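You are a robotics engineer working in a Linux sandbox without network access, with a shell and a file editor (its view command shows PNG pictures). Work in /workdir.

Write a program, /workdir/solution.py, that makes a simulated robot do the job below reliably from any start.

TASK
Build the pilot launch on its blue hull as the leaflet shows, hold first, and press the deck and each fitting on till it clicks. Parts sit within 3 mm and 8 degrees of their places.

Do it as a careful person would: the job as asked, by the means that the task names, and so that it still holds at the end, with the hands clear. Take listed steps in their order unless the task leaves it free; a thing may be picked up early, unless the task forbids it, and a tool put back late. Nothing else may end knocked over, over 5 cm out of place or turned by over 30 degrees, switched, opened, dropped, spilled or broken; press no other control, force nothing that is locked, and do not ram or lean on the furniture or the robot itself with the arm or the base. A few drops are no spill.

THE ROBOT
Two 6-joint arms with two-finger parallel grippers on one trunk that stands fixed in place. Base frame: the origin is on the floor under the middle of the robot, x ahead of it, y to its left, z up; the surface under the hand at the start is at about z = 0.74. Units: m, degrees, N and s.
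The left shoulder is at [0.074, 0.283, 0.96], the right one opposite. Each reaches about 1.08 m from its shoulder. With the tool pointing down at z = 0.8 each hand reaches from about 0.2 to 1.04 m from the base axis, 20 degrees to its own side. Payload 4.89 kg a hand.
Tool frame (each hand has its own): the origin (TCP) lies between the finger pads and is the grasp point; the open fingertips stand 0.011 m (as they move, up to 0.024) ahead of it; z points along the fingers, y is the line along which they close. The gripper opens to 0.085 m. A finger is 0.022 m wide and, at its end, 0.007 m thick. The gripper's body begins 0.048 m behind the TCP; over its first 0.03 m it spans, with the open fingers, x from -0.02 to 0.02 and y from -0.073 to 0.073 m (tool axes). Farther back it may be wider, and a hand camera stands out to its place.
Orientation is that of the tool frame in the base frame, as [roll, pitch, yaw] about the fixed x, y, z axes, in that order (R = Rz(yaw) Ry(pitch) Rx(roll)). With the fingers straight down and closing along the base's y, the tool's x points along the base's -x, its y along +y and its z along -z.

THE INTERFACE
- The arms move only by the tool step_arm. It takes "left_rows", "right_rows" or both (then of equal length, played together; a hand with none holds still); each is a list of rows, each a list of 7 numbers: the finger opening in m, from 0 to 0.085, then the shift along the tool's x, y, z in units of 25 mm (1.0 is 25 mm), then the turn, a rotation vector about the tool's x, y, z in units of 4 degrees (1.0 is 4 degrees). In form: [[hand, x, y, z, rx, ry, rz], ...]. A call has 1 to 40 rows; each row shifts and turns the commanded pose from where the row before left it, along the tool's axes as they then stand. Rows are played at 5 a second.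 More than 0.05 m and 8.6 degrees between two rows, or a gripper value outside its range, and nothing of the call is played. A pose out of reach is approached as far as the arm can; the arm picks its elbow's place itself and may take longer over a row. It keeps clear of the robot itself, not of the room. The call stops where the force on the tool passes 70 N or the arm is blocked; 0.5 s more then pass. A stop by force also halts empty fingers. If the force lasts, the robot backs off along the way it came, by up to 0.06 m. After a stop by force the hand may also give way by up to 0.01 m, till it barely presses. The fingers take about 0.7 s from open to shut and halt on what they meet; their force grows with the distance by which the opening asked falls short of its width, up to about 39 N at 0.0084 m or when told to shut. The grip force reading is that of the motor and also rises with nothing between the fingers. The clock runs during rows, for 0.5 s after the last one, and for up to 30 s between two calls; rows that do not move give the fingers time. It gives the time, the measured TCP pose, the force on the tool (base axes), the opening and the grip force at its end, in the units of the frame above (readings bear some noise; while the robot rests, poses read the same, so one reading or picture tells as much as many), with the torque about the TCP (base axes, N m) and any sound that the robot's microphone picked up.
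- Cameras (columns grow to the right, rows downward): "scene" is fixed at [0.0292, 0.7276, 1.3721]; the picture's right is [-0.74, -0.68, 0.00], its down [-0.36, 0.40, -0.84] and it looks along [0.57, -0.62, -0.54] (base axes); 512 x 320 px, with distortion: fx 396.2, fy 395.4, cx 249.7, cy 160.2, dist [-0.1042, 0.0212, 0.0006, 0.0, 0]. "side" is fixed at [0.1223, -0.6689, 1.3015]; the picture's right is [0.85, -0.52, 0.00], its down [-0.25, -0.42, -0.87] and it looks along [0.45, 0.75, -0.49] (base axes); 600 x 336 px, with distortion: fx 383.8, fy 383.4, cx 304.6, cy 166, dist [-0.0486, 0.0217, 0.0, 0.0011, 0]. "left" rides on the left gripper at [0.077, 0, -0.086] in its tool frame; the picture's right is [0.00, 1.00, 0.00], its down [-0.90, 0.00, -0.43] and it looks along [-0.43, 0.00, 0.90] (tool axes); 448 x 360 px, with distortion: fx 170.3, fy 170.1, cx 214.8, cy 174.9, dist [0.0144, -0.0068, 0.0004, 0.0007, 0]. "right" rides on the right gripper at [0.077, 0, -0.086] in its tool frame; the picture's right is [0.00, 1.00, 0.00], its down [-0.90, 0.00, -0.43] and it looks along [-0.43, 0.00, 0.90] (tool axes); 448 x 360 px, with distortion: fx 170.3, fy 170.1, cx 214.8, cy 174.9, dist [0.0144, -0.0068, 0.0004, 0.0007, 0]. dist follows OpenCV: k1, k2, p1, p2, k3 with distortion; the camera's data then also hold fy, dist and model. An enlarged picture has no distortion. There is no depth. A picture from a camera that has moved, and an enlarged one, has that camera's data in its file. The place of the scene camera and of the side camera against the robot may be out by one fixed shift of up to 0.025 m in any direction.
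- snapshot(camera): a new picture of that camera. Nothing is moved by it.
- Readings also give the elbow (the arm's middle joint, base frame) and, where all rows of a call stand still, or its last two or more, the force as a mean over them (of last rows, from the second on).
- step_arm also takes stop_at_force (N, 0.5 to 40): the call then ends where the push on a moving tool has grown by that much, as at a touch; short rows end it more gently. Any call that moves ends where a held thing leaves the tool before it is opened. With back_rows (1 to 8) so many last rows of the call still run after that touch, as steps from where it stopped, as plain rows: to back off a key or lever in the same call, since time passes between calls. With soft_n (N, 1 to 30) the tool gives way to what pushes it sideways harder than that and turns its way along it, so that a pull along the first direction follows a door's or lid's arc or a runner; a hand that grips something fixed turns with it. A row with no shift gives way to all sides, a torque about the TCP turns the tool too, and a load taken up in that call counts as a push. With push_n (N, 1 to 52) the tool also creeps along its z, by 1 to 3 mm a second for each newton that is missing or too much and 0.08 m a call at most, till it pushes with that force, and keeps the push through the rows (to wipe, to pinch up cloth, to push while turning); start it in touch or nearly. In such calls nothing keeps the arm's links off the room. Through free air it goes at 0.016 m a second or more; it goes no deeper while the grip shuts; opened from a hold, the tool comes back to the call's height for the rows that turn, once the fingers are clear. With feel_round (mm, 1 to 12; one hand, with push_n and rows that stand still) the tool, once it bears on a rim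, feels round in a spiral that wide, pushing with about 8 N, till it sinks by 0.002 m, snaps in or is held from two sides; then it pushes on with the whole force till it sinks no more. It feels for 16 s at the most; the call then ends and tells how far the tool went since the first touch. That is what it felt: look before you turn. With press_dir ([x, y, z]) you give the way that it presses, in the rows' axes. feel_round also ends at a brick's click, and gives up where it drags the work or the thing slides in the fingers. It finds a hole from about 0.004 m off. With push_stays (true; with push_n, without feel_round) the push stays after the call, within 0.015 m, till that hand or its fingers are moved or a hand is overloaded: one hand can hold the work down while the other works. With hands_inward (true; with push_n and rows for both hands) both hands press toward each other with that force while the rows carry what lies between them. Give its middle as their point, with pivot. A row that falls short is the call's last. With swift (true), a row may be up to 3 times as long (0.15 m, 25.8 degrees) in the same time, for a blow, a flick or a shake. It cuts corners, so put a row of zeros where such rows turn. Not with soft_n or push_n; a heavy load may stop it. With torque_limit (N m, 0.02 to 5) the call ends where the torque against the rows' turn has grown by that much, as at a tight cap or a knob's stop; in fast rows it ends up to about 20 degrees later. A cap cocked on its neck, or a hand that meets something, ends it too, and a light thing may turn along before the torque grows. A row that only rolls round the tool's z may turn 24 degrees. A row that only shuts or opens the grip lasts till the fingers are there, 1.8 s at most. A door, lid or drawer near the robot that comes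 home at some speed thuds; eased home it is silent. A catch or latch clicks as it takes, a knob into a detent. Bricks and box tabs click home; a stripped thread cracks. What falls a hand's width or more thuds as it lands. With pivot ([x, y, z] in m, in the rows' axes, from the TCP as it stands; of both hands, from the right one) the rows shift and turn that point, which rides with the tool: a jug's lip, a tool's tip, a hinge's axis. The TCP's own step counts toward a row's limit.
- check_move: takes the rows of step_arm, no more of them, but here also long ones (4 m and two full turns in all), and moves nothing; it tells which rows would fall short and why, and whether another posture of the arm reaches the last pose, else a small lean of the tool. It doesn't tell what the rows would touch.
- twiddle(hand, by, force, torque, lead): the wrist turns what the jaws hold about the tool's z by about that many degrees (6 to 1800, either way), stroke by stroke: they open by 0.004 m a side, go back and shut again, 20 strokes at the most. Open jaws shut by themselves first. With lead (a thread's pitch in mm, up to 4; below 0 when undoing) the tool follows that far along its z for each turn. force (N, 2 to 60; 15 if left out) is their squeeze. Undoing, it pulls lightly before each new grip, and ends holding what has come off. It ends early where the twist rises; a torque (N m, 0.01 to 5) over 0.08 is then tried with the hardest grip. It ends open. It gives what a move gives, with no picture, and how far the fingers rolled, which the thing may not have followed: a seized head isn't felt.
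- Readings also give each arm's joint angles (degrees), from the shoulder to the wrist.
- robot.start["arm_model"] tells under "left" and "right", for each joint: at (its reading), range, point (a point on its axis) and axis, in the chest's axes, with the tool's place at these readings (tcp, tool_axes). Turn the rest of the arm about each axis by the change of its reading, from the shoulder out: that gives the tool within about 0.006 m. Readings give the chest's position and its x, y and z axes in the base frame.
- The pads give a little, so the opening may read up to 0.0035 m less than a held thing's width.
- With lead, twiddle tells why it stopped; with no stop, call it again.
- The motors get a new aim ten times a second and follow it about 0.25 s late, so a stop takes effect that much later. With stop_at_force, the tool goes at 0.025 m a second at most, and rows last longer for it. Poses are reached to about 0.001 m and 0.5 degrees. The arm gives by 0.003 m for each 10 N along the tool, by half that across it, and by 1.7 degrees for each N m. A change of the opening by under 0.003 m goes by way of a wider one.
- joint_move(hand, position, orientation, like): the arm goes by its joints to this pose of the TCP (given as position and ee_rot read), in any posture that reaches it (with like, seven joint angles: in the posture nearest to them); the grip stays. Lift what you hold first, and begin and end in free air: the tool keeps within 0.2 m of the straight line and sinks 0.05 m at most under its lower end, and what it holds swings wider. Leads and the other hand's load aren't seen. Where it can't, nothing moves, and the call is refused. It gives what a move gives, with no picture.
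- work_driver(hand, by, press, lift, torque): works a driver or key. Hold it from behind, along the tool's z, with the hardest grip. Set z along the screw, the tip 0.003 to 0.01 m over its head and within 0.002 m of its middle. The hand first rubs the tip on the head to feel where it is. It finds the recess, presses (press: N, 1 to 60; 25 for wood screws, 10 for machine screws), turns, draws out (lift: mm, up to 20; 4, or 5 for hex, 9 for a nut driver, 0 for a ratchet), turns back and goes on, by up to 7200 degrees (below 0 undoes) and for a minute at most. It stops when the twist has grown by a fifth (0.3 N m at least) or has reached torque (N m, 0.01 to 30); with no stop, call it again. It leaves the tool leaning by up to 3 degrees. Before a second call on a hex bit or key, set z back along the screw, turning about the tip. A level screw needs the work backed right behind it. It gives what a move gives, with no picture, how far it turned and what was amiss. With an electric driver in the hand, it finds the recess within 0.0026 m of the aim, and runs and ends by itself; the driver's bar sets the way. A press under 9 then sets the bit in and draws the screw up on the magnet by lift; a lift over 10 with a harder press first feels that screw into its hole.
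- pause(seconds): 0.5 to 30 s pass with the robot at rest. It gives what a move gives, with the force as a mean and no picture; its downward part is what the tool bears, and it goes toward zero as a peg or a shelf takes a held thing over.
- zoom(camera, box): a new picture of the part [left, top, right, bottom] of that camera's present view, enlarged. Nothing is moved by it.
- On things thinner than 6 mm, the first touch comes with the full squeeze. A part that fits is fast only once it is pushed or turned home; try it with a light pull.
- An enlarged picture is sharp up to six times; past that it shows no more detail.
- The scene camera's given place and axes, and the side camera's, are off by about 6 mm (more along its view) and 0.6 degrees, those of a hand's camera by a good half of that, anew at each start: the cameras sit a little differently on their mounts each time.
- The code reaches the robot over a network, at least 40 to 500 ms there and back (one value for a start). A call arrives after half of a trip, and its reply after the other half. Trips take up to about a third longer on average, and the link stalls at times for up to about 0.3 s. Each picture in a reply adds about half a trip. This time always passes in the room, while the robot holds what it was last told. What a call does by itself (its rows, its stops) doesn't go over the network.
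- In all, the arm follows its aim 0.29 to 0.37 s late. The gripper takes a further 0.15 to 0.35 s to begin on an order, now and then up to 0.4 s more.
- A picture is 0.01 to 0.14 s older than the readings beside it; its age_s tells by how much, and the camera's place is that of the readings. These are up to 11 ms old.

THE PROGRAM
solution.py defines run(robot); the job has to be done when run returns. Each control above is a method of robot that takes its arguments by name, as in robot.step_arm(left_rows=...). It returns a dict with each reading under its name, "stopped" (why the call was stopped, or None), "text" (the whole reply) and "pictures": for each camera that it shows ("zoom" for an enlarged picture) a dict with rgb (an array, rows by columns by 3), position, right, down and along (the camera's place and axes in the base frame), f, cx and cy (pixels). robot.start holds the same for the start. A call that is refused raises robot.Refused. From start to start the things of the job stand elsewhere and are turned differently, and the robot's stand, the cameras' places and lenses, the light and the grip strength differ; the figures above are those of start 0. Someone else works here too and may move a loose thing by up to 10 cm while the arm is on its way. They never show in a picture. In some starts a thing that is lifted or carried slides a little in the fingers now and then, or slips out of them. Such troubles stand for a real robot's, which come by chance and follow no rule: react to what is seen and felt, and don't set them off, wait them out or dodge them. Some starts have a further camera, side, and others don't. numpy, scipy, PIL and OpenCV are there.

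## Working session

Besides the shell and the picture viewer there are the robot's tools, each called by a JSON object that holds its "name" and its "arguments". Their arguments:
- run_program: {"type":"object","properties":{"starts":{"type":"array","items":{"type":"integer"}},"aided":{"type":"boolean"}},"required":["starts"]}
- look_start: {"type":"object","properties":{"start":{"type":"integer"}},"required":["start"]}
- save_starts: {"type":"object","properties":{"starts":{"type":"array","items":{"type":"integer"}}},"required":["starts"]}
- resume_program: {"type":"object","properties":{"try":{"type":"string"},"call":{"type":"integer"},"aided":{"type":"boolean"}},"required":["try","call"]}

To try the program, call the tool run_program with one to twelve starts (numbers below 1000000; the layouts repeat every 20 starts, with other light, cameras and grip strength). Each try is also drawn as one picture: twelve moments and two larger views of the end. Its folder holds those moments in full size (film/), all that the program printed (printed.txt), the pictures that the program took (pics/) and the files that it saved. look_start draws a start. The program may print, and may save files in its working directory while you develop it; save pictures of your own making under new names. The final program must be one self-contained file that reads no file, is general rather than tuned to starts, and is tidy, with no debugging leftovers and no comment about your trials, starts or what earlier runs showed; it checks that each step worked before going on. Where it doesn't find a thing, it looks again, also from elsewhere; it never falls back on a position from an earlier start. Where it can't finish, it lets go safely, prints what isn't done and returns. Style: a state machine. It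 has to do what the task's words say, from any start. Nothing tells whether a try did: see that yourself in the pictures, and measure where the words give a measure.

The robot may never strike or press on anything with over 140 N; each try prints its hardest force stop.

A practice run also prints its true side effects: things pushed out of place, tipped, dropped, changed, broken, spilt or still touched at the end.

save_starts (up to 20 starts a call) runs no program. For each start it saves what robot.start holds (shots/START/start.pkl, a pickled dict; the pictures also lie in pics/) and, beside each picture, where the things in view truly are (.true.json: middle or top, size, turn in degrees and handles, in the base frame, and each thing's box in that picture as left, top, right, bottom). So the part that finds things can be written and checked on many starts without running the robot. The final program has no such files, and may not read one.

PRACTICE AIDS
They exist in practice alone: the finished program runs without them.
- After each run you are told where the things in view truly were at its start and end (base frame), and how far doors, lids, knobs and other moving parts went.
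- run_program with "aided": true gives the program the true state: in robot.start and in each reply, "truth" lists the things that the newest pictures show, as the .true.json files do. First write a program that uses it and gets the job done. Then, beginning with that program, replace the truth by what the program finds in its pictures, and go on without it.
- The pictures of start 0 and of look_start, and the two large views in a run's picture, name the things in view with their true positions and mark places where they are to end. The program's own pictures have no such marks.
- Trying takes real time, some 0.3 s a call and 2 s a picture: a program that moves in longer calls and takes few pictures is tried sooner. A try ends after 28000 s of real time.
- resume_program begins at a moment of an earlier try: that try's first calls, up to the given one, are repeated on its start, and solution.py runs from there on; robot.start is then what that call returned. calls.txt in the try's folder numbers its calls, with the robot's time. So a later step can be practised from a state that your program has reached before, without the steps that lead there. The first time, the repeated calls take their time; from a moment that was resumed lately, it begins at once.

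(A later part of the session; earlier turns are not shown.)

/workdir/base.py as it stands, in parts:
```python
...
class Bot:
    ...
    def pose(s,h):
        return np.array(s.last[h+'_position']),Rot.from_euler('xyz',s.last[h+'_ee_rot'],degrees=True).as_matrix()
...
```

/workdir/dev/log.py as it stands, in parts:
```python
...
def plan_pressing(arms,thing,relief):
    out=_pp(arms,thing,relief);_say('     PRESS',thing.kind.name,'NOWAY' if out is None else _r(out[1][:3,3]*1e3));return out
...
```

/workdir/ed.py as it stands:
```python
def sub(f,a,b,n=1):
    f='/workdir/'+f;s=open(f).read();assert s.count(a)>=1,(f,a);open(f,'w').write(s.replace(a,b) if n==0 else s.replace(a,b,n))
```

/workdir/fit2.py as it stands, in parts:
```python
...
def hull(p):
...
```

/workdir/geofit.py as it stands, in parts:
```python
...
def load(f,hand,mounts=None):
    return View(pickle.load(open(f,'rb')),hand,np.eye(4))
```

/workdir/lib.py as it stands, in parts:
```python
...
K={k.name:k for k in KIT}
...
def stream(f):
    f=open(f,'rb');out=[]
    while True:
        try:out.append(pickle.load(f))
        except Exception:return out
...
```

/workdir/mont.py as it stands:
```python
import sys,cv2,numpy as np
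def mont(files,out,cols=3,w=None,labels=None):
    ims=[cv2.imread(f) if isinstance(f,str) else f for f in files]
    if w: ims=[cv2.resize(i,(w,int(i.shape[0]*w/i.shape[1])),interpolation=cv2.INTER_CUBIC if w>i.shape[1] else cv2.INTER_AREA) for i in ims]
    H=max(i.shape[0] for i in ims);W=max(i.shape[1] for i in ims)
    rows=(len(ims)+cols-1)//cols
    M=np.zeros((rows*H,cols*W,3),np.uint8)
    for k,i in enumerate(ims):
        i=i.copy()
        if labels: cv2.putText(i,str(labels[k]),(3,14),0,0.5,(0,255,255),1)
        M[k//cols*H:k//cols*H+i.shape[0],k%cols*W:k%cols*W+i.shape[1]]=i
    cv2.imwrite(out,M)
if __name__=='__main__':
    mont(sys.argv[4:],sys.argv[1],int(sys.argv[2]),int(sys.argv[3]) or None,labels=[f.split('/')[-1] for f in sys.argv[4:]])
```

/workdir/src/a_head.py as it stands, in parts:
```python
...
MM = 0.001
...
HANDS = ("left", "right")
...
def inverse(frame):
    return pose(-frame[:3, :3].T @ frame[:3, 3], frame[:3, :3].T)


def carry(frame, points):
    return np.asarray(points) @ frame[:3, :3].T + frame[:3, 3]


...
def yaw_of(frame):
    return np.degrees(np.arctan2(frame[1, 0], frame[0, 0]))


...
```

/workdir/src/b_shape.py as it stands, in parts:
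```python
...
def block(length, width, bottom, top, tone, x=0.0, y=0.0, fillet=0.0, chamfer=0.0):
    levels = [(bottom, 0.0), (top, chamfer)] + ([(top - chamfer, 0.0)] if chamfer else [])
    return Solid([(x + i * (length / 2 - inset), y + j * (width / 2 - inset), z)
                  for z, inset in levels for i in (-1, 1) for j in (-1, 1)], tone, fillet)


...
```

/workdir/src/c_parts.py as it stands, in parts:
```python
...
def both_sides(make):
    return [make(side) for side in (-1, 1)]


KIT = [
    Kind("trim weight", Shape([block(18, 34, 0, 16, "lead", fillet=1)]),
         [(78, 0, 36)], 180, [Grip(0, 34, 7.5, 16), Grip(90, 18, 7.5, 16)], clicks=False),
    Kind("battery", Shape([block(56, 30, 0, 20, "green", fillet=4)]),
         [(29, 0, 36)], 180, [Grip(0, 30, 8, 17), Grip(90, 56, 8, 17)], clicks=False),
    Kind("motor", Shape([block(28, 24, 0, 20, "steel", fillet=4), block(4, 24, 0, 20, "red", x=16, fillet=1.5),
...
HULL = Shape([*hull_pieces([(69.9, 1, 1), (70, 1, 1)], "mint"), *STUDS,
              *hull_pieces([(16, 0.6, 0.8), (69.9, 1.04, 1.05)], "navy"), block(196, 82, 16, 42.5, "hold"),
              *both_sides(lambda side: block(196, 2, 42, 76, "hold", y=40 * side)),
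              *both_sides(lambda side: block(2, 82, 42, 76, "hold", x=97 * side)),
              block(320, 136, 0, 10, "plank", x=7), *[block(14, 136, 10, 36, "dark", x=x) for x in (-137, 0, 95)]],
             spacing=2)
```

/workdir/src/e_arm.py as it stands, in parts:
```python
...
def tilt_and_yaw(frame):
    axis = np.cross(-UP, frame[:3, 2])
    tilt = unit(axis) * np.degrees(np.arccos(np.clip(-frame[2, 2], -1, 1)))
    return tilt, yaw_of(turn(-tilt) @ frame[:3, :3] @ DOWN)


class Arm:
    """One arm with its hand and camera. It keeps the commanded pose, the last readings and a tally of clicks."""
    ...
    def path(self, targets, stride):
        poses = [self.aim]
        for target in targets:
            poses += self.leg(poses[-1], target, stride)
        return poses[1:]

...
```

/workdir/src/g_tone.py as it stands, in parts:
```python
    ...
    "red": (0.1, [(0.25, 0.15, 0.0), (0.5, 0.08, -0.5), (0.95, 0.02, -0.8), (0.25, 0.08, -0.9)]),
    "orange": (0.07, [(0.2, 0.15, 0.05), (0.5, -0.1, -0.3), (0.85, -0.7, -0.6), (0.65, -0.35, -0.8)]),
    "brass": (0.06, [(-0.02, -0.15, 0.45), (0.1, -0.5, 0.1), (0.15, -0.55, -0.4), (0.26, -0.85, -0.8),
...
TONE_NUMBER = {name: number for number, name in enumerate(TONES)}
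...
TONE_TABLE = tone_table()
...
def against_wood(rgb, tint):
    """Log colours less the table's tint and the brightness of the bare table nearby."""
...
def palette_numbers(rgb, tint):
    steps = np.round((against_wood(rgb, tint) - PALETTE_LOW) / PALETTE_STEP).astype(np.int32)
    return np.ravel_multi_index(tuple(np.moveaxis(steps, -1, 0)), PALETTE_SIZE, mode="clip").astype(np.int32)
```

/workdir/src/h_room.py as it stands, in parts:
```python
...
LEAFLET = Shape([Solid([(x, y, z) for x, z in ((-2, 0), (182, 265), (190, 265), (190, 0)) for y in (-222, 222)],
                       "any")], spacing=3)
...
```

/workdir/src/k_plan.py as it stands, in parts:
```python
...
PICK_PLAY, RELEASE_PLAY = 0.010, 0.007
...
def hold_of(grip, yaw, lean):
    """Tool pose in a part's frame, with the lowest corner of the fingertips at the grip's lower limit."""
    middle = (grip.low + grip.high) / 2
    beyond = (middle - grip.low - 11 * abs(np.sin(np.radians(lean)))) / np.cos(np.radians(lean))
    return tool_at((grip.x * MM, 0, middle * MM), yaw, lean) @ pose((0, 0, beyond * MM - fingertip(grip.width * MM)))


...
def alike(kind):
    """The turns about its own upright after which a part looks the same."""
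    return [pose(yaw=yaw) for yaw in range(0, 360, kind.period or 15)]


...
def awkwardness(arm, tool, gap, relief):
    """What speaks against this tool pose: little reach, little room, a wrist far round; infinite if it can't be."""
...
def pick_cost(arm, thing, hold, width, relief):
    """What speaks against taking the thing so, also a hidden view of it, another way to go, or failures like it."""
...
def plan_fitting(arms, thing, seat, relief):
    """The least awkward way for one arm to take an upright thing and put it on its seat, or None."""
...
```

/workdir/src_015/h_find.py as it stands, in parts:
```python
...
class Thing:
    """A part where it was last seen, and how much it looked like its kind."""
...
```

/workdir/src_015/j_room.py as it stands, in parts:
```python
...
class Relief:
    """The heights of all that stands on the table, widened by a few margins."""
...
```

```bash
cd /workdir && tail -n +331 src/z_main.py; cat dev/log.py dev/drop.py
```

```text
    def draw_out(self):
        """Gently draws a part out of its corner, along the fingers."""
        arm = self.plan.arm
        arm.play(arm.path([arm.aim @ pose((0, 0, -0.025))], 0.004), stop_at_force=8)
        return self.lose_part if self.has_lost_part() else self.carry_over

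    def carry_over(self):
        plan = self.plan
        load = carry(inverse(plan.hold), cloud(plan.thing.kind.shape))
        arrived = self.travel(plan.arm, plan.goal @ plan.hold, load)
        if self.has_lost_part():
            return self.lose_part
        if not plan.to_seat:
            return self.set_down
        return self.check_hold if arrived else self.set_aside

    def check_hold(self):
        """Looks whether the part still sits in the fingers as it was taken, and allows for its sliding down."""
        plan, arm = self.plan, self.plan.arm
        then, now = (Thing(plan.thing.kind, tool @ inverse(plan.hold)) for tool in (self.grasp_view.tool, arm.tool))
        slide, agreement = slide_between(self.grasp_view, self.look_at(arm, now, 0.006), then)
        if agreement < 0.2 or abs(arm.gap - self.grasp_gap) > 1.5 * MM:
            return self.set_aside
        plan.hold = inverse(shifted(now.frame, -slide * UP)) @ arm.tool
        return self.insert

    def set_aside(self):
        """Takes the part to a free spot, or else back to where it was, to be taken afresh."""
        plan, kind, relief = self.plan, self.plan.thing.kind, Relief(self.bodies())
        _, frame = min(ways_down(kind, plan.hold, plan.width), key=by_cost, default=(0, np.eye(4)))
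        spots = self.spots_for(plan.thing, relief)
        _, goal = best_stand(plan.arm, kind.shape, plan.hold, plan.width, frame, relief, spots)
        plan.goal, plan.to_seat = plan.thing.frame if goal is None else goal, False
        return self.carry_over

    def set_down(self):
        plan, arm = self.plan, self.plan.arm
        goal = plan.goal @ plan.hold
        if np.linalg.norm((goal - arm.tool)[:2, 3]) > 0.015:
            goal = pose((*arm.tool[:2, 3], goal[2, 3]), arm.tool[:3, :3])
        if self.come_near(arm, goal):
            arm.lower(goal, [-MM], 0.0007, 2)
        thing = Thing(plan.thing.kind, goal @ inverse(plan.hold))
        self.let_go()
        return self.look_for(thing.middle, thing)

    def lose_part(self):
        arm, self.holding = self.plan.arm, False
        arm.rise(0.04)
        return self.look_for(arm.tool[:3, 3])

    # States: fitting a part

    def insert(self):
        """Presses a part into the hull. Onto another part it is only started, as the arm could pull that one loose."""
        plan, arm = self.plan, self.plan.arm
        goal, on_part = plan.goal @ plan.hold, bool(self.bearers())
        if self.come_near(arm, goal):
            if on_part:
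                arm.lower(goal, [ON_STUD], 0.0005, 1.2)
            else:
                arm.lower(goal, [-0.002], 0.0007, 2.5)
                for force in np.linspace(3, 7, 12):
                    if not (self.is_home() or self.has_lost_part() or self.height_over_goal() < -2 * SEATED):
                        arm.bear(force)
        if self.has_lost_part():
            return self.lose_part
        return self.release if self.height_over_goal() < (ON_STUD + 1.5 * MM if on_part else 2 * SEATED) else self.back_off

    def back_off(self):
        self.plan.arm.trim()
        self.plan.arm.rise(0.02)
        return self.lose_part if self.has_lost_part() else self.set_aside

    def release(self):
        self.let_go()
        self.loose.append(self.seated)
        self.presses = 0
        clicked = self.seated.kind.clicks and self.latched() > self.latched_before
        return self.book if clicked else self.press_on

    def press_on(self):
        """Presses the part home with the fingertips; of one that doesn't click they only feel the height."""
        seated = self.seated
        felt = self.press(seated, PRESSES[:4 + self.presses] if seated.kind.clicks else PRESSES[:1])
        self.presses += 1
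        if felt and (self.clicks() > self.clicks_before or not seated.kind.clicks):
            return self.book
        self.take_off_list(seated)
        return self.look_for(seated.middle, seated)

    def take_off_list(self, seated):
        self.loose = [thing for thing in self.loose if not (thing.kind is seated.kind and thing.sits_on(seated.frame))]

    def book(self):
        """Counts the part as fitted, and notes what carries it in case a catch has popped."""
        last = self.seated
        self.to_press = 2 * [*self.bearers(), last]
        self.take_off_list(last)
        self.fitted.append(last)
        self.places.pop(0)
        return self.check_catches

    def check_catches(self):
        if self.open_catches() > 0 and self.to_press:
            return self.press_again
        self.tries = self.presses = 0
        self.clicks_before, self.latched_before = self.clicks(), self.latched()
        return self.look_for(self.hull[:3, 3]) if self.places else self.withdraw

    def press_again(self):
        self.press(self.to_press.pop(0), PRESSES[:4])
        return self.check_catches

    # States: the end

    def withdraw(self):
        for arm in self.arms:
            self.park(arm)
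        return self.report

    def report(self):
        if self.places:
            print(f"Not done, as {self.trouble}:", ", ".join(kind.name for kind, _ in self.places))
        elif self.open_catches() > 0:
            print("Not done: every part is in place, but a catch has popped and wouldn't click again.")
        else:
            print("The pilot launch is built.")


def run(robot):
    Builder(robot).run()


import pickle as _pickle, traceback as _tb, time as _time
_T=[0.0]
_ev=open('events.txt','w')
def _say(*a):
    _ev.write(' '.join(str(x) for x in a)+'\n');_ev.flush()
def _r(v,n=1):return '['+' '.join('%.*f'%(n,x) for x in v)+']'
def _th(t):return '%s %s up%s like %.2f'%(t.kind.name,_r(t.middle,3),_r(t.frame[2,:3],2),t.likeness)
class _Logged:
    def __init__(s,robot):
        s._r=robot;s.start=robot.start;s.Refused=robot.Refused;s.n=0
        s._f=open('log.pkl','wb');_pickle.dump(('start',{},dict(robot.start)),s._f)
    def __getattr__(s,name):
        def call(**kw):
            s.n+=1
            try:r=getattr(s._r,name)(**kw)
            except s._r.Refused as e:
                _pickle.dump((name,kw,('refused',str(e))),s._f);s._f.flush();print('REFUSED',name,e);raise
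            d=dict(r)
            if name not in('zoom','snapshot'):d.pop('pictures',None)
            _pickle.dump((name,kw,d),s._f);s._f.flush();_T[0]=r.get('time_s',_T[0])
            if name=='step_arm':
                h='left' if 'left_rows' in kw else 'right';o={k:v for k,v in kw.items() if not k.endswith('rows') and k!='press_dir'}
                x=[l[:90] for l in r['text'].split('\n') if not l.startswith(('left_','right_','chest','time_s',h+' joints'))]
                _say('     #%d'%s.n,h[0],len(kw[h+'_rows']),o,_r(np.array(r[h+'_position'])*1e3),'F',_r(r.get(h+'_mean force') or r[h+'_contact_force']),'gap %.1f'%(r[h+'_finger_gap']*1e3),*x)
            elif r.get('heard'):_say('     heard in picture:',r['heard'])
            return r
        return call
_fits=open('fits.pkl','wb');_B=[None,''];_depth=[0]
_look=Arm.look
def _look2(self,points,bodies=()):
    v=_look(self,points,bodies)
    v.rec=dict(n=self.robot.n,tool=v.tool,cam=v.frame,gap=self.gap,tint=self.tint,hand=self.hand,bodies=[(_NAME[id(s)],f) for s,f in bodies]);return v
Arm.look=_look2
_NAME={id(k.shape):k.name for k in KIT};_NAME[id(HULL)]='HULL';_NAME[id(LEAFLET)]='LEAFLET'
def _dump(name,views,thing,out):
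    _pickle.dump(dict(state=_B[1],fn=name,kind=thing.kind.name,frame=thing.frame,out=out,views=[v.rec for v in views]),_fits);_fits.flush()
_rest=fit_resting
def fit_resting(view,thing,reach):
    m=_rest(view,thing,reach)
    if not _depth[0]:
        _say('     fit_resting',thing.kind.name,'d',_r((m.thing.middle-thing.middle)@view.tool[:3,:3]*1e3),'%.1f'%apart(thing.frame,m.thing.frame)[1],'met %.2f'%m.met)
        _dump('fit_resting',[view],thing,(m.thing.frame,m.met))
    return m
_pin=pinpoint
def pinpoint(view,tint,thing):
    _depth[0]+=1;out=_pin(view,tint,thing);_depth[0]-=1
    _dump('pinpoint',[view],thing,out if out is None else (out,1))
    _say('     pinpoint','GONE' if out is None else 'moved %.1f mm %.0f deg'%(apart(thing.frame,out)[0]*1e3,apart(thing.frame,out)[1]));return out
_loc=locate
def locate(views,tint,guess,relief):
    t=_time.process_time();out=_loc(views,tint,guess,relief)
    _dump('locate',views,guess,out and (out.frame,1))
    _say('     locate',len(views),'NONE' if out is None else _th(out),'cpu %.0f'%(_time.process_time()-t));return out
_sl=slide_between
def slide_between(a,b,thing):
    out=_sl(a,b,thing);_dump('slide',[a,b],thing,out);_say('     slide %.1f agree %.2f'%(out[0]*1e3,out[1]));return out
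_pp=plan_pressing
def plan_pressing(arms,thing,relief):
    out=_pp(arms,thing,relief);_say('     PRESS',thing.kind.name,'NOWAY' if out is None else _r(out[1][:3,3]*1e3));return out
_cal=calibrate
def calibrate(*a):
    out=_cal(*a);_say('     hull',_r(out[0][:3,3],4),'%.2f'%yaw_of(out[0]),'met %.2f'%out[2]);_pickle.dump(out,open('cal.pkl','wb'));return out
_lr=Builder.look_round
def _lr2(self,arm,middle):
    views=_lr(self,arm,middle)
    if _B[1]=='sweep':_dump('sweep',views,Thing(self.missing()[0],pose(middle)),None)
    return views
Builder.look_round=_lr2
_states=open('states.pkl','wb')
def _step(self,state):
    name=state.__name__;_B[:]=self,name;p=self.plan;t=''
    if name=='approach':
        T=p.thing.frame@p.hold;t='%s %s at %s like %.2f cost %.1f lean %.0f/%.0f width %.0f final %s'%(p.thing.kind.name,p.arm.hand,_r(p.thing.middle,3),p.thing.likeness,p.cost,np.linalg.norm(tilt_and_yaw(T)[0]),np.linalg.norm(tilt_and_yaw(p.goal@p.hold)[0]),p.width*1e3,p.to_seat)
    if name in('insert','set_down'):t='goal '+_r((p.goal@p.hold)[:3,3]*1e3)
    if name=='examine':t=_th(self.lead)
    if name=='sweep':t=_r(self.lead,2)
    if name=='choose' and not self.fitted and not self.tries:_say('     found %d, least like %.2f'%(len(self.loose),min(x.likeness for x in self.loose)))
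    _say('%.0fs #%d'%(_T[0],self.robot.n),name,t)
    _pickle.dump(dict(n=self.robot.n,state=name,hull=self.hull,leaflet=self.leaflet,table=self.table,tints=[a.tint for a in self.arms],loose=[(x.kind.name,x.frame,x.likeness) for x in self.loose],fitted=[(x.kind.name,x.frame) for x in self.fitted]),_states);_states.flush()
    if name=='withdraw' and self.hull is not None and not self.holding:_closing(self)
    return state()
def _closing(self):
    arm=self.arms[0];arm.opening=OPEN;ims=[]
    for off,yaw,lean in(((-0.22,0,0.30),0,20),((0,0.0,0.42),0,0)):
        self.travel(arm,stance(arm,self.hull[:3,3]+off,yaw,lean) if lean==0 else tool_at(self.hull[:3,3]+(-0.13,0,0.27),180,-15))
        ims.append(arm.look(carry(self.hull,box_corners((-.17,-.06,.05),(.2,.06,.17)))).rgb[:,:,::-1])
    cv2.imwrite('end.png',np.hstack(ims))
def _loop(self):
    state=self.find_hull
    while state:
        try:state=_step(self,state)
        except self.robot.Refused as refusal:
            state=self.report if self.trouble else self.give_up(f"a call was refused ({refusal})")
Builder.run=_loop
_run=run
def run(robot):
    try:_run(_Logged(robot))
    except Exception:print(_tb.format_exc());_say(_tb.format_exc())
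    print('sim %.0f s, cpu %.0f s'%(_T[0],_time.process_time()))

_rng=[None];_dropped=set();_SALT=1;_SHARE=0.6
_carry=Builder.carry_over
def carry_over(self):
    plan,arm=self.plan,self.plan.arm;key=len(self.places)
    if _rng[0] is None:_rng[0]=np.random.default_rng(int(self.hull[0,3]*1e6)+_SALT)
    rng=_rng[0]
    if not plan.to_seat or key in _dropped:return _carry(self)
    _dropped.add(key)
    if rng.random()>_SHARE or plan.thing.kind.name=='deck':return _carry(self)
    load=carry(inverse(plan.hold),cloud(plan.thing.kind.shape));relief=Relief(self.bodies())
    for other in self.arms:
        if other is not arm:self.park(other)
    route=relief.route(arm,relief.raised(arm,plan.goal@plan.hold,load),load,0.025)
    mode='route' if rng.random()<0.4 else 'tilt'
    if mode=='tilt':
        for _ in range(300):
            p=self.hull[:3,3]+(rng.uniform(-.17,.12),rng.uniform(-.27,.27),0.02)
            T=relief.raised(arm,tool_at(p,arm.bearing(p)+rng.uniform(-60,60),-rng.uniform(40,65)),load)
            r=arm.slack(T)>.02 and T[2,3]<TABLE+.07 and relief.route(arm,T,load,0.025)
            if r:route=r;break
        arm.follow(route)
        if self.has_lost_part():return self.lose_part
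        arm.set_fingers(plan.width+0.012)
    else:
        k=int(len(route)*rng.uniform(.45,1));rows=arm.rows(arm.aim,route[:k]+(route+route[-1:]*3)[k:k+3])[-40:] if k<37 else None
        if rows is None:return _carry(self)
        for row in rows[-3:]:row[0]=min(OPEN,plan.width+0.012)
        arm.read(self.robot.step_arm(**{arm.hand+'_rows':rows}));arm.opening=rows[-1][0];arm.aim=arm.tool
    _say('     DROPPED',plan.thing.kind.name,mode,_r(carry(inverse(self.hull),arm.tool[:3,3])*1e3,0))
    return self.lose_part
Builder.carry_over=carry_over
_gu=Builder.give_up
def give_up(self,trouble):
    if self.holding or self.hull is None or len(self.places)<2 or 'refused' in trouble:return _gu(self,trouble)
    print('SKIP',trouble);_say('     SKIP',trouble);kind=self.places.pop(0)[0];self.leads=[];self.tries=self.presses=0
    self.clicks_before,self.latched_before=self.clicks(),self.latched()
    return _gu(self,trouble) if kind.name in('deck','cabin','wheelhouse','roof') else self.choose
Builder.give_up=give_up
```

```bash
cd /workdir && ls runs | tail -30; ls -la runs/017_start8 runs/017_start3; cat summ.py; cat lib.py; cat t17.py; ls shots | head -50
```

```text
011_start2
011_start5
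011_start6
011_start7
012_start0
012_start15
012_start7
013_start0
014_start15
014_start20
015_start1
015_start11
015_start12
015_start14
015_start16
015_start18
015_start2
015_start3
015_start4
015_start5
015_start8
015_start9
016_start1
016_start16
016_start17
016_start3
016_start4
016_start8
017_start3
017_start8
runs/017_start3:
total 17732
drwxr-xr-x  2 agent agent     4096 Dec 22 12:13 .
drwxr-xr-x 46 agent agent     4096 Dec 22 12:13 ..
-rw-r--r--  1 agent agent      634 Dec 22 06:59 cal.pkl
-rw-r--r--  1 agent agent    48527 Jan  1  1970 calls.txt
-rw-r--r--  1 agent agent   383791 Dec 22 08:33 end.png
-rw-r--r--  1 agent agent   144120 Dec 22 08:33 events.txt
-rw-r--r--  1 agent agent  1754279 Jan  1  1970 film.png
-rw-r--r--  1 agent agent  1819260 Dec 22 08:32 fits.pkl
-rw-r--r--  1 agent agent      151 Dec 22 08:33 printed.txt
-rw-r--r--  1 agent agent   102450 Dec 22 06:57 solution.py
-rw-r--r--  1 agent agent 13871630 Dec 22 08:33 states.pkl

runs/017_start8:
total 12348
drwxr-xr-x  2 agent agent    4096 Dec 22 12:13 .
drwxr-xr-x 46 agent agent    4096 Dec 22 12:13 ..
-rw-r--r--  1 agent agent     634 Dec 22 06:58 cal.pkl
-rw-r--r--  1 agent agent   27766 Jan  1  1970 calls.txt
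-rw-r--r--  1 agent agent  394602 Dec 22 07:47 end.png
-rw-r--r--  1 agent agent   99906 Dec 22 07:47 events.txt
-rw-r--r--  1 agent agent 1655452 Jan  1  1970 film.png
-rw-r--r--  1 agent agent 1135783 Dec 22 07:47 fits.pkl
-rw-r--r--  1 agent agent     162 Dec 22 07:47 printed.txt
-rw-r--r--  1 agent agent  102450 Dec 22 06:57 solution.py
-rw-r--r--  1 agent agent 9192269 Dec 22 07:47 states.pkl
import pickle,sys,re,numpy as np
QUIET=('choose','reach_down','grasp','carry_over','check_hold','release','book','check_catches','find_hull','tour','measure_hull','survey','report','draw_out','withdraw')
if __name__=='__main__':
  full='-a' in sys.argv
  for d in [a for a in sys.argv[1:] if a[0]!='-']:
    print('==',d,open(d+'/printed.txt').read().strip().replace('\n',' / ')[:400]);line='';goal=None;odd=False;st='';last='';fmax=0
    def flush():
        if odd or full:print(' ',line)
    for l in open(d+'/events.txt'):
        l=l.rstrip()
        m=re.match(r'(\d+)s #(\d+) (\w+) ?(.*)',l)
        if m:
            if st in('insert','press_on','press_again'):line+=' F%.0f %s'%(fmax,last)
            st=m[3];fmax=0;last=''
            if st=='approach':
                flush();odd=False
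                a=re.match(r'(.*) (left|right) at .* cost (\S+) lean (\S+) width (\S+) final (\S+)',m[4]);line='#%s %s %s%s%s'%(m[2],a[1][:9],a[2][0],' L'+a[4] if a[4]!='0/0' else '','' if a[6]=='True' else ' RELAY w%s c%s'%(a[5],a[3]));goal=None
            elif st=='insert':goal=np.array(re.findall(r'-?[\d.]+',m[4]),float);line+=' |'
            elif st=='press_on':line+=' P'
            elif st=='examine':line+=' <ex#%s %s>'%(m[2],m[4].split('like ')[1]);odd=True;goal=None
            elif st not in QUIET:line+=' <%s>'%st;odd=True;goal=None
        elif 'PRESS' in l:
            if 'NOWAY' in l:line+=' NOWAY';odd=True
            else:goal=np.array(re.findall(r'-?[\d.]+',l),float);line+=' '+l.split()[1] if st=='press_again' else ''
        elif 'pinpoint' in l:
            line+=' pin'+l.split()[2 if 'moved' in l else 1];odd|='GONE' in l
        elif 'slide' in l and 'agree' in l:
            v=l.split();line+=' sl%s/%s'%(v[1],v[3]);odd|=abs(float(v[1]))>1 or float(v[3])<.3
        elif 'locate' in l:line+=' NONE' if 'NONE' in l else ' FOUND'+l[l.index('['):l.index(' like')]
        elif 'fit_resting' in l:
            v=re.findall(r'-?[\d.]+',l.split(' d ')[1]);odd|=float(v[4])<.5
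            line+=' %s(%s,%s %s)'%(st[0],v[0],v[1],v[4])
        elif l.startswith('     #'):
            v=re.search(r'\} \[(.*?)\] F \[(.*?)\]',l);p=np.array(v[1].split(),float);f=np.array(v[2].split(),float)
            heard=re.findall(r'heard: ([a-z, ]*?)(?: stopped|$| the | on )',l);stop=re.findall(r'stopped.*?: (.*)',l)
            if goal is not None and('stop_at' in l or ' 3 {}' in l):last='[%.1f %.1f %.1f]'%tuple(p-goal)
            fmax=max(fmax,np.linalg.norm(f))
            if heard:line+=' '+heard[0].upper().replace(' ','');odd|=heard[0]!='snap'
            if stop and not('changed by' in stop[0] and st in('insert','set_down','press_again','press_on')):line+=' {%s:%s}'%(st,stop[0][:40]);odd=True
            elif stop and goal is not None:line+=' t%.1f'%(p-goal)[2]
        elif 'hull' in l or 'found' in l:line+=' '+l.strip();odd|=full
        else:line+=' '+l.strip();odd=True
    flush()
import glob,pickle,sys,os
_here=os.path.dirname(os.path.abspath(__file__))
exec(compile(''.join(open(f).read() for f in sorted(glob.glob(_here+'/src/[a-y]_*.py'))),'SRC','exec'))
np.set_printoptions(precision=4,suppress=True,linewidth=160)
from mont import mont
def draw(view,items,scale=2,crop=None):
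    im=cv2.resize(np.ascontiguousarray(view.rgb[:,:,::-1]),None,fx=scale,fy=scale,interpolation=cv2.INTER_CUBIC)
    allp=[]
    for shape,frame in items:
        _,px,_,_=view.outline(shape,frame)
        for p in px:
            q=(p+.5)*scale-.5;cv2.circle(im,(int(round(q[0])),int(round(q[1]))),1 if scale>1 else 0,(255,0,255),-1);allp.append(q)
    if crop and allp:
        c=((np.min(allp,0)+np.max(allp,0))/2).astype(int)
        im=cv2.getRectSubPix(im,(crop,crop),(float(c[0]),float(c[1])))
    return im
def dataset(start):
    f=sorted(glob.glob(f'{_here}/runs/01[012]_start{start}/data.pkl'))[-1]
    cal=pickle.load(open(_here+'/cal2.pkl','rb')) if os.path.exists(_here+'/cal2.pkl') else {}
    hull,out=pickle.load(open(f,'rb'));V=[]
    for tag,h,pic,tool,gap in out:
        v=View(pic,tool,cal[start][1][HANDS.index(h)] if start in cal else np.eye(4),[(gripper(gap),tool)]);v.tag=tag;v.hand=h;V.append(v)
    return (cal[start][0] if start in cal else hull),V
def bgr(v):return np.ascontiguousarray(v.rgb[:,:,::-1])

import json
NAMES={'steering servo':'servo','launch motor':'motor','launch battery':'battery','trim weight':'trim weight','main deck':'deck','deck bollard':'bollard','towing post':'towing post','anchor winch':'winch','launch cabin':'cabin','life raft':'life raft','mushroom vent':'vent','smoke stack':'smoke stack','wheelhouse':'wheelhouse','wheelhouse roof':'roof'}
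K={k.name:k for k in KIT}
STARTS=(0,2,5,6,7,10,13,15,17,19)
def truth(s):
    T={}
    for f in glob.glob(f'{_here}/shots/{s%20}/pics/*.true.json'):
        for t in json.load(open(f))['things']:
            if t['name'] in NAMES:
                k=K[NAMES[t['name']]];F=pose((*t['centre'][:2],TABLE),yaw=t['yaw'])
                T[k.name,tuple(t['centre'])]=(k,F@pose((-k.shape.middle[0],0,0)))
    return list(T.values())

def stream(f):
    f=open(f,'rb');out=[]
    while True:
        try:out.append(pickle.load(f))
        except Exception:return out
def fits(d,keep=lambda e:True):
    L=stream(d+'/log.pkl');out=[]
    for e in stream(d+'/fits.pkl'):
        if not keep(e):continue
        v=View(L[e['n']][2]['pictures']['zoom'],e['tool'],np.eye(4),[(gripper(e['gap']),e['tool'])]);v.frame=e['cam'];e['view']=v;e['k']=K[e['kind']];e['run']=d[5:];out.append(e)
    return out
# relay planner offline
from lib import *
import time
class R:pass
rng=np.random.default_rng(int(sys.argv[1]))
dirs=sorted(glob.glob('runs/015_start*'))
from collections import Counter
for kind in KIT:
  for ri,rest in enumerate(rests(kind)):
    if ri==0 and False:continue
    d=dirs[rng.integers(len(dirs))];r=R();r.start=pickle.load(open(d+'/log.pkl','rb'))[2];S=[s for s in stream(d+'/states.pkl') if s['state']=='choose'][0]
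    arms=[Arm(r,h) for h in HANDS];hull=S['hull'];later=[k.name for k in KIT[KIT.index(kind)+1:]]
    bodies=[(HULL,hull),(LEAFLET,S['leaflet'])]+[(K[k].shape,f) for k,f,_ in S['loose'] if k in later]
    relief=Relief(bodies);spots=free_spots(kind.shape,relief,S['table'],(arms[0].base[0]+.45,0))
    for _ in range(1000):
        R_=turn([0,0,rng.uniform(0,360)])@rest
        f=pose(hull[:3,3]+(rng.uniform(-.24,.2),rng.uniform(-.35,.35),0),R_);f[2,3]+=TABLE-carry(f,kind.shape.corners)[:,2].min()
        if relief.headroom(carry(f,cloud(kind.shape)))[0]>-MM:break
    t=Thing(kind,f);out=[];t0=time.time()
    for step in range(4):
        p=plan_relay(arms,t,relief,spots)
        if not p:out.append('NONE');break
        out.append('%s c%.0f w%.0f lean %.0f/%.0f up%.2f'%(p.arm.hand[0],p.cost,p.width*1e3,np.linalg.norm(tilt_and_yaw(t.frame@p.hold)[0]),np.linalg.norm(tilt_and_yaw(p.goal@p.hold)[0]),p.goal[2,2]))
        if p.goal[2,2]>.95:break
        g=p.goal;up=max(square_lines(kind),key=lambda u:u@g[2,:3]);w=g[:3,:3]@up;ax=np.cross(w,UP)
        g=pose(g[:3,3],turn(unit(ax)*np.degrees(np.arcsin(np.linalg.norm(ax))))@g[:3,:3]);g[2,3]+=TABLE-carry(g,kind.shape.corners)[:,2].min();t=Thing(kind,g)
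    print(kind.name,ri,np.round(f[:2,3]-hull[:2,3],2),out,'%.1fs'%(time.time()-t0))
0
1
10
11
12
13
14
15
16
17
18
19
2
3
4
5
6
7
8
9
```

View /workdir/runs/017_start8/end.png

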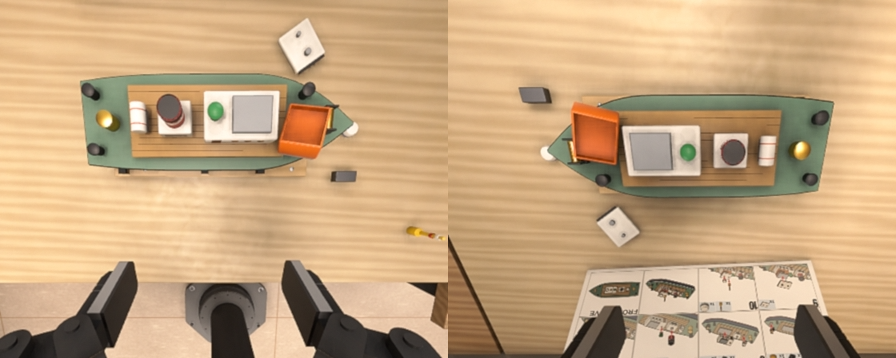

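```bash
cd /workdir && cat > t19.py <<'E'
from lib import *
im=cv2.imread('runs/017_start8/end.png')[:,:,::-1]
S=stream('runs/017_start8/states.pkl')[-1];tint=S['tints'][0]
for half,pts in ((im[:,:448],[(305,130),(300,120),(315,140),(290,135),(300,150),(320,115)]),(im[:,448:],[(148,135),(140,125),(155,145),(150,112),(135,140)])):
    half=np.ascontiguousarray(half);c=against_wood(half,tint);n=palette_numbers(half,tint)
    for x,y in pts:print((x,y),half[y,x],c[y,x].round(2),{t:int(TONE_TABLE[TONE_NUMBER[t]][n[y,x]]) for t in('orange','red')})
E
python3 t19.py
cat > t20.py <<'E'
# fitting plans offline for all kinds
from lib import *
import time
class R:pass
seen=set()
for d in sorted(glob.glob('runs/01[56]_start*')):
    n=int(d.split('start')[1])%20
    if n in seen or not os.path.exists(d+'/states.pkl'):continue
    S=[s for s in stream(d+'/states.pkl') if s['state']=='choose']
    if not S:continue
    S=S[0];seen.add(n)
    r=R();r.start=pickle.load(open(f'shots/{n}/start.pkl','rb'))
    arms=[Arm(r,h) for h in HANDS];hull=S['hull']
    loose=[Thing(K[k],f) for k,f,_ in S['loose']];fitted=[];out=[];t0=time.time()
    for kind in KIT:
        for seat in sorted(kind.seats):
            c=[t for t in loose if t.kind is kind]
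            if not c:out.append(kind.name[:5]+':missing');continue
            t=min(c,key=lambda t:carry(inverse(hull),t.middle)[0]);loose.remove(t)
            relief=Relief([(HULL,hull),(LEAFLET,S['leaflet'])]+[(x.kind.shape,x.frame) for x in loose+fitted])
            goal=hull@pose(np.array(seat)*MM);p=plan_fitting(arms,t,goal,relief)
            fitted.append(Thing(kind,goal))
            pr=plan_pressing(arms,fitted[-1],Relief([(HULL,hull),(LEAFLET,S['leaflet'])]+[(x.kind.shape,x.frame) for x in loose+fitted]))
            lean=p and np.linalg.norm(tilt_and_yaw(p.goal@p.hold)[0])
            out.append(kind.name[:4]+':'+('NONE' if not p else '%.0f%s'%(p.cost,'L%.0f'%lean if lean>1 else ''))+('' if pr else '!NOPRESS'))
    print(n,' '.join(out),'%.0fs'%(time.time()-t0))
E
python3 t20.py
```

```text
(305, 130) [232 110  45] [ 0.51 -0.5  -0.42] {'orange': 61, 'red': 3}
(300, 120) [243 118  49] [ 0.49 -0.49 -0.34] {'orange': 29, 'red': 3}
(315, 140) [193  89  35] [ 0.53 -0.5  -0.61] {'orange': 47, 'red': 3}
(290, 135) [196  91  40] [ 0.52 -0.42 -0.55] {'orange': 106, 'red': 6}
(300, 150) [230 104  24] [ 0.55 -0.9  -0.59] {'orange': 6, 'red': 0}
(320, 115) [214 104  52] [ 0.49 -0.32 -0.42] {'orange': 144, 'red': 13}
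(148, 135) [218 105  48] [ 0.5  -0.41 -0.45] {'orange': 107, 'red': 7}
(140, 125) [200  94  41] [ 0.51 -0.44 -0.57] {'orange': 72, 'red': 6}
(155, 145) [227 110  57] [ 0.49 -0.32 -0.35] {'orange': 144, 'red': 13}
(150, 112) [231 106  29] [ 0.54 -0.79 -0.58] {'orange': 9, 'red': 0}
(135, 140) [220 108  54] [ 0.48 -0.33 -0.41] {'orange': 144, 'red': 13}
1 trim:NONE batt:5 moto:3 serv:3 deck:1 boll:1 boll:2 boll:1 boll:2 winc:3 towi:7L20 life:2 cabi:1 smok:2L10 vent:3L10 whee:1 roof:3 rada:3L10 mast:4 3s
11 trim:NONE batt:6 moto:3 serv:NONE deck:2 boll:3 boll:3 boll:3 boll:3 winc:5L10 towi:4L10 life:2 cabi:1 smok:1 vent:2 whee:1 roof:3 rada:1 mast:3 2s
12 trim:NONE batt:5 moto:3 serv:3 deck:1 boll:4L10 boll:3 boll:2 boll:2 winc:3 towi:3 life:2 cabi:1 smok:1 vent:1 whee:1 roof:3 rada:1 mast:3 2s
14 trim:NONE batt:9 moto:3 serv:NONE deck:1 boll:3 boll:3 boll:5L10 boll:3 winc:3 towi:5L10 life:6L20 cabi:1 smok:2 vent:1 whee:1 roof:3 rada:1 mast:3 2s
16 trim:NONE batt:6 moto:3 serv:3 deck:1 boll:1 boll:1 boll:2 boll:2 winc:6L10 towi:3 life:2 cabi:1 smok:1 vent:3L10 whee:1 roof:3 rada:1 mast:4 2s
18 trim:NONE batt:5 moto:7L10 serv:3 deck:1 boll:3 boll:3 boll:4L10 boll:1 winc:3 towi:3 life:2 cabi:1 smok:1 vent:2 whee:1 roof:3 rada:1 mast:3 2s
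2 trim:NONE batt:5 moto:3 serv:3 deck:1 boll:1 boll:1 boll:2 boll:2 winc:3 towi:3 life:2 cabi:1 smok:1 vent:3L10 whee:1 roof:3 rada:1 mast:3 2s
3 trim:NONE batt:5 moto:3 serv:3 deck:1 boll:1 boll:2 boll:2 boll:1 winc:3 towi:3 life:2 cabi:1 smok:1 vent:3L10 whee:1 roof:3 rada:1 mast:3 2s
4 trim:NONE batt:NONE moto:3 serv:3 deck:1 boll:1 boll:1 boll:2 boll:2 winc:3 towi:3 life:2 cabi:1 smok:1 vent:3L10 whee:1 roof:3 rada:1 mast:3 2s
5 trim:NONE batt:7 moto:3 serv:3 deck:1 boll:3 boll:3 boll:1 boll:2 winc:3 towi:3 life:6L20 cabi:1 smok:2L10 vent:3L10 whee:1 roof:6 rada:2 mast:4 2s
8 trim:NONE batt:5 moto:3 serv:10L20 deck:3 boll:3 boll:3 boll:3 boll:4L10 winc:3 towi:6L20 life:5L20 cabi:1 smok:2L10 vent:3L10 whee:1 roof:5L10 rada:3 mast:4L10 2s
9 trim:NONE batt:5 moto:3 serv:3 deck:1 boll:2 boll:1 boll:3 boll:5L10 winc:3 towi:3 life:4L10 cabi:1 smok:2L10 vent:3L10 whee:1 roof:3 rada:1 mast:3 2s
17 trim:NONE batt:5 moto:4L10 serv:3 deck:1 boll:1 boll:1 boll:3 boll:4 winc:3 towi:3 life:2 cabi:1 smok:1 vent:3L10 whee:1 roof:3 rada:1 mast:3 2s
```

```bash
cd /workdir && python3 - <<'E'
from ed import sub
sub('src/c_parts.py','''              *both_sides(lambda side: block(196, 2, 42, 76, "hold", y=40 * side)),
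              *both_sides(lambda side: block(2, 82, 42, 76, "hold", x=97 * side)),''','''              *both_sides(lambda side: block(196, 0.5, 42, 76, "hold", y=41.3 * side)),
              *both_sides(lambda side: block(0.5, 82, 42, 76, "hold", x=97.7 * side)),''')
sub('src/g_tone.py','''    "orange": (0.07, [(0.2, 0.15, 0.05), (0.5, -0.1, -0.3), (0.85, -0.7, -0.6), (0.65, -0.35, -0.8)]),''','''    "orange": (0.07, [(0.2, 0.15, 0.05), (0.5, -0.1, -0.3), (0.85, -0.7, -0.6), (0.65, -0.35, -0.8), (0.5, -0.35, -0.4),
                      (0.55, -0.85, -0.55)]),''')
E
python3 t20.py; grep -n "def hull_pieces" -A12 src_015/*.py | head -40; grep -n "^HULL =" -A6 src_015/*.py
```

```text
1 trim:NONE batt:3 moto:2 serv:2 deck:1 boll:1 boll:2 boll:1 boll:2 winc:3 towi:7L20 life:2 cabi:1 smok:2L10 vent:3L10 whee:1 roof:3 rada:3L10 mast:4 3s
11 trim:5 batt:4 moto:2 serv:NONE deck:2 boll:3 boll:3 boll:3 boll:3 winc:5L10 towi:4L10 life:2 cabi:1 smok:1 vent:2 whee:1 roof:3 rada:1 mast:3 2s
12 trim:5 batt:3 moto:1 serv:1 deck:1 boll:4L10 boll:3 boll:2 boll:2 winc:3 towi:3 life:2 cabi:1 smok:1 vent:1 whee:1 roof:3 rada:1 mast:3 2s
14 trim:5 batt:7 moto:1 serv:NONE deck:1 boll:3 boll:3 boll:5L10 boll:3 winc:3 towi:5L10 life:6L20 cabi:1 smok:2 vent:1 whee:1 roof:3 rada:1 mast:3 2s
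16 trim:5 batt:4 moto:2 serv:2 deck:1 boll:1 boll:1 boll:2 boll:2 winc:6L10 towi:3 life:2 cabi:1 smok:1 vent:3L10 whee:1 roof:3 rada:1 mast:4 2s
18 trim:5 batt:3 moto:6L10 serv:2 deck:1 boll:3 boll:3 boll:4L10 boll:1 winc:3 towi:3 life:2 cabi:1 smok:1 vent:2 whee:1 roof:3 rada:1 mast:3 2s
2 trim:6 batt:3 moto:2 serv:2 deck:1 boll:1 boll:1 boll:2 boll:2 winc:3 towi:3 life:2 cabi:1 smok:1 vent:3L10 whee:1 roof:3 rada:1 mast:3 2s
3 trim:6 batt:3 moto:2 serv:1 deck:1 boll:1 boll:2 boll:2 boll:1 winc:3 towi:3 life:2 cabi:1 smok:1 vent:3L10 whee:1 roof:3 rada:1 mast:3 2s
4 trim:5 batt:NONE moto:2 serv:1 deck:1 boll:1 boll:1 boll:2 boll:2 winc:3 towi:3 life:2 cabi:1 smok:1 vent:3L10 whee:1 roof:3 rada:1 mast:3 2s
5 trim:6 batt:5 moto:2 serv:2 deck:1 boll:3 boll:3 boll:1 boll:2 winc:3 towi:3 life:6L20 cabi:1 smok:2L10 vent:3L10 whee:1 roof:6 rada:2 mast:4 2s
8 trim:9L20 batt:3 moto:2 serv:9L20 deck:3 boll:3 boll:3 boll:3 boll:4L10 winc:3 towi:6L20 life:5L20 cabi:1 smok:2L10 vent:3L10 whee:1 roof:5L10 rada:3 mast:4L10 2s
9 trim:5 batt:3 moto:2 serv:2 deck:1 boll:2 boll:1 boll:3 boll:5L10 winc:3 towi:3 life:4L10 cabi:1 smok:2L10 vent:3L10 whee:1 roof:3 rada:1 mast:3 2s
17 trim:7L10 batt:3 moto:3L10 serv:1 deck:1 boll:1 boll:1 boll:3 boll:4 winc:3 towi:3 life:2 cabi:1 smok:1 vent:3L10 whee:1 roof:3 rada:1 mast:3 2s
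src_015/c_parts.py:102:HULL = Shape([*HULL_TOP, hull_slab(8, 69.9, "blue", 3), block(320, 136, 0, 10, "plank", x=7),
src_015/c_parts.py-103-              *[block(14, 136, 10, 36, "dark", x=x) for x in (-137, 0, 95)]], spacing=2.5)
```

```bash
cd /workdir && cat > t21.py <<'E'
from lib import *
class R:pass
for n,name in((1,'trim weight'),(11,'servo'),(14,'servo'),(4,'battery')):
    d=f'runs/015_start{n}';S=[s for s in stream(d+'/states.pkl') if s['state']=='choose'][0]
    r=R();r.start=pickle.load(open(f'shots/{n}/start.pkl','rb'));arms=[Arm(r,h) for h in HANDS];hull=S['hull'];kind=K[name]
    loose=[Thing(K[k],f) for k,f,_ in S['loose'] if KIT.index(K[k])>=KIT.index(kind)];t=[x for x in loose if x.kind is kind][0];loose.remove(t)
    fitted=[Thing(k,hull@pose(np.array(k.seats[0])*MM)) for k in KIT[:KIT.index(kind)]]
    relief=Relief([(HULL,hull),(LEAFLET,S['leaflet'])]+[(x.kind.shape,x.frame) for x in loose+fitted])
    print(n,name,'at',carry(inverse(hull),t.middle),yaw_of(inverse(hull)@t.frame),'hull',hull[:2,3],yaw_of(hull))
    seat=hull@pose(np.array(kind.seats[0])*MM)
    for g in kind.grips:
      for lean in(0,10,-10,20,-20):
        hold=hold_of(g,g.angle,lean);w=g.width*MM
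        print('  grip',g.angle,lean,'pick',[round(pick_cost(a,t,s@hold,w,relief),1) for a in arms for s in alike(kind)],'place',[round(awkwardness(a,seat@s@hold,w+RELEASE_PLAY,relief),1) for a in arms for s in alike(kind)])
    p=[l for l in open(d+'/events.txt') if 'approach '+name in l];print(p)
E
python3 t21.py | sed 's/np.float64//g'; sed -n 90,103p src_015/c_parts.py
```

```text
1 trim weight at [-0.0568  0.1149  0.008 ] -176.9914097746148 hull [0.71   0.1451] -90.00859022538522
  grip 0 0 pick [(inf), (inf), inf, inf] place [(4.2), (4.5), (4.8), (4.4)]
  grip 0 10 pick [(inf), (inf), inf, inf] place [(4.3), (4.6), (4.9), (4.4)]
  grip 0 -10 pick [(inf), (inf), inf, inf] place [(4.2), (4.5), (4.8), (4.4)]
  grip 0 20 pick [(inf), (inf), inf, inf] place [(4.3), (inf), (7.0), (inf)]
  grip 0 -20 pick [(inf), (inf), inf, inf] place [(inf), (4.5), (inf), (6.4)]
  grip 90 0 pick [inf, (0.5), inf, inf] place [(inf), (inf), (inf), (inf)]
  grip 90 10 pick [inf, (0.5), inf, inf] place [(inf), (inf), (inf), (inf)]
  grip 90 -10 pick [inf, (0.5), inf, inf] place [(inf), (inf), (inf), (inf)]
  grip 90 20 pick [inf, (8.5), inf, inf] place [(inf), inf, (inf), inf]
  grip 90 -20 pick [inf, inf, inf, inf] place [(inf), (inf), inf, (inf)]
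['68s #80 approach trim weight left at [0.825 0.202 0.748] like 0.91 cost 2.2 lean 0 grip 90/0 final False\n', '108s #94 approach trim weight right at [0.572 -0.060 0.748] like 1.00 cost 2.9 lean 0 grip 0/0 final True\n']
11 servo at [-0.1933  0.0332  0.0133] 96.1379799770601 hull [0.66   0.0949] -90.13797997706008
  grip 0 0 pick [(inf), inf, inf, inf] place [(1.0), (1.1), (1.9), (1.3)]
  grip 0 10 pick [(inf), inf, inf, inf] place [(2.3), (1.2), (5.3), (1.4)]
  grip 0 -10 pick [(inf), inf, inf, inf] place [(1.0), (2.4), (1.9), (4.7)]
  grip 0 20 pick [(inf), inf, (inf), inf] place [(inf), (1.2), inf, (1.4)]
  grip 0 -20 pick [(inf), inf, inf, (inf)] place [(0.9), (inf), (1.8), inf]
  grip 90 0 pick [(inf), (inf), inf, inf] place [(inf), inf, (inf), (inf)]
  grip 90 10 pick [(inf), (1.5), inf, inf] place [(inf), inf, (inf), (inf)]
  grip 90 -10 pick [(1.6), (inf), inf, inf] place [(inf), inf, (inf), (inf)]
  grip 90 20 pick [(inf), (1.6), (inf), inf] place [(inf), inf, (inf), inf]
  grip 90 -20 pick [(1.5), (inf), inf, (inf)] place [(inf), inf, inf, (inf)]
['266s #154 approach servo left at [0.694 0.287 0.753] like 0.84 cost 5.6 lean 10 grip 90/0 final False\n', '301s #167 approach servo left at [0.486 -0.007 0.753] like 1.00 cost 3.1 lean 0 grip 0/0 final True\n']
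14 servo at [-0.0534 -0.0833  0.0133] 179.92288788448838 hull [0.71   0.0949] -89.9228878844884
  grip 0 0 pick [(inf), (inf), (inf), (inf)] place [(1.0), (1.1), (3.6), (3.1)]
  grip 0 10 pick [(inf), (inf), (inf), (inf)] place [(2.3), (1.2), inf, (1.4)]
  grip 0 -10 pick [(inf), (inf), (inf), (inf)] place [(1.0), (2.4), (1.9), inf]
  grip 0 20 pick [(inf), (inf), (inf), (inf)] place [(inf), (1.2), inf, (1.4)]
  grip 0 -20 pick [(inf), (inf), (inf), (inf)] place [(0.9), (inf), (1.8), inf]
  grip 90 0 pick [inf, (inf), (inf), (inf)] place [(inf), inf, (inf), (inf)]
  grip 90 10 pick [inf, (2.5), (inf), (3.0)] place [(inf), inf, (inf), inf]
  grip 90 -10 pick [inf, (inf), (6.8), (inf)] place [(inf), inf, inf, (inf)]
  grip 90 20 pick [inf, (1.2), (inf), (1.7)] place [(inf), inf, (inf), inf]
  grip 90 -20 pick [inf, (inf), (2.5), (inf)] place [(inf), inf, inf, (inf)]
['202s #135 approach servo right at [0.627 0.148 0.753] like 0.67 cost 5.7 lean 10 grip 90/0 final False\n', '223s #142 approach servo right at [0.625 0.147 0.753] like 1.00 cost 5.7 lean 10 grip 90/0 final False\n', '238s #150 approach servo right at [0.609 0.086 0.753] like 0.77 cost 4.3 lean 0 grip 90/0 final False\n', '267s #167 approach servo right at [0.612 0.068 0.753] like 0.89 cost 2.9 lean 0 grip 90/0 final False\n', '297s #180 approach servo left at [0.635 -0.230 0.753] like 1.00 cost 3.9 lean 0 grip 0/0 final True\n']
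4 battery at [-0.1121  0.1041  0.0098] 172.50618260892074 hull [0.61   0.0451] -90.00618260892074
  grip 0 0 pick [(inf), (inf), (inf), (inf)] place [(2.2), (2.6), (2.7), (2.2)]
  grip 0 10 pick [(inf), (inf), (inf), inf] place [(2.2), (2.6), (2.7), (2.2)]
  grip 0 -10 pick [(inf), (inf), inf, (inf)] place [(2.2), (2.6), (2.6), (2.2)]
  grip 0 20 pick [(inf), (inf), (inf), inf] place [(2.2), (2.7), (2.8), (2.2)]
  grip 0 -20 pick [(inf), (inf), inf, (inf)] place [(2.2), (2.5), (2.6), (2.2)]
  grip 90 0 pick [inf, (1.2), (3.1), (2.3)] place [(inf), (inf), (inf), (inf)]
  grip 90 10 pick [inf, (5.5), inf, (6.1)] place [(inf), (inf), (inf), (inf)]
  grip 90 -10 pick [inf, (0.5), (3.8), inf] place [(inf), (inf), (inf), (inf)]
  grip 90 20 pick [inf, (inf), inf, (inf)] place [(inf), (inf), (inf), (inf)]
  grip 90 -20 pick [inf, (0.5), (inf), inf] place [(inf), (inf), (inf), (inf)]
['133s #110 approach battery left at [0.714 0.157 0.750] like 0.81 cost 3.4 lean 0 grip 90/0 final False\n', '162s #123 approach battery right at [0.540 -0.233 0.750] like 1.00 cost 2.9 lean 0 grip 0/0 final True\n']
             (130, 44.7), (140, 40.0), (150, 34.7), (160, 28.5), (170, 21.3), (180, 13.3), (194.6, 0.6)]


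def hull_slab(bottom, top, tone, grown=0.0):
    return Solid([(x + grown * np.sign(x), side * (y + grown), z)
                  for x, y in HALF_BEAM for side in (-1, 1) for z in (bottom, top)], tone)


HULL_TOP = [hull_slab(69.98, 70, "mint"), block(196, 82, 70, 76, "grey", chamfer=1.4),
            block(14, 24, 70, 76, "grey", x=152, chamfer=1.4), peg(4.4, 70, 77, x=-127),
            *[peg(2.9, 70, 77, x, y) for x in (-147, 125) for y in (-35, 35)]]
HULL_MARKS = Shape(HULL_TOP, creases=False)
HULL = Shape([*HULL_TOP, hull_slab(8, 69.9, "blue", 3), block(320, 136, 0, 10, "plank", x=7),
              *[block(14, 136, 10, 36, "dark", x=x) for x in (-137, 0, 95)]], spacing=2.5)
```

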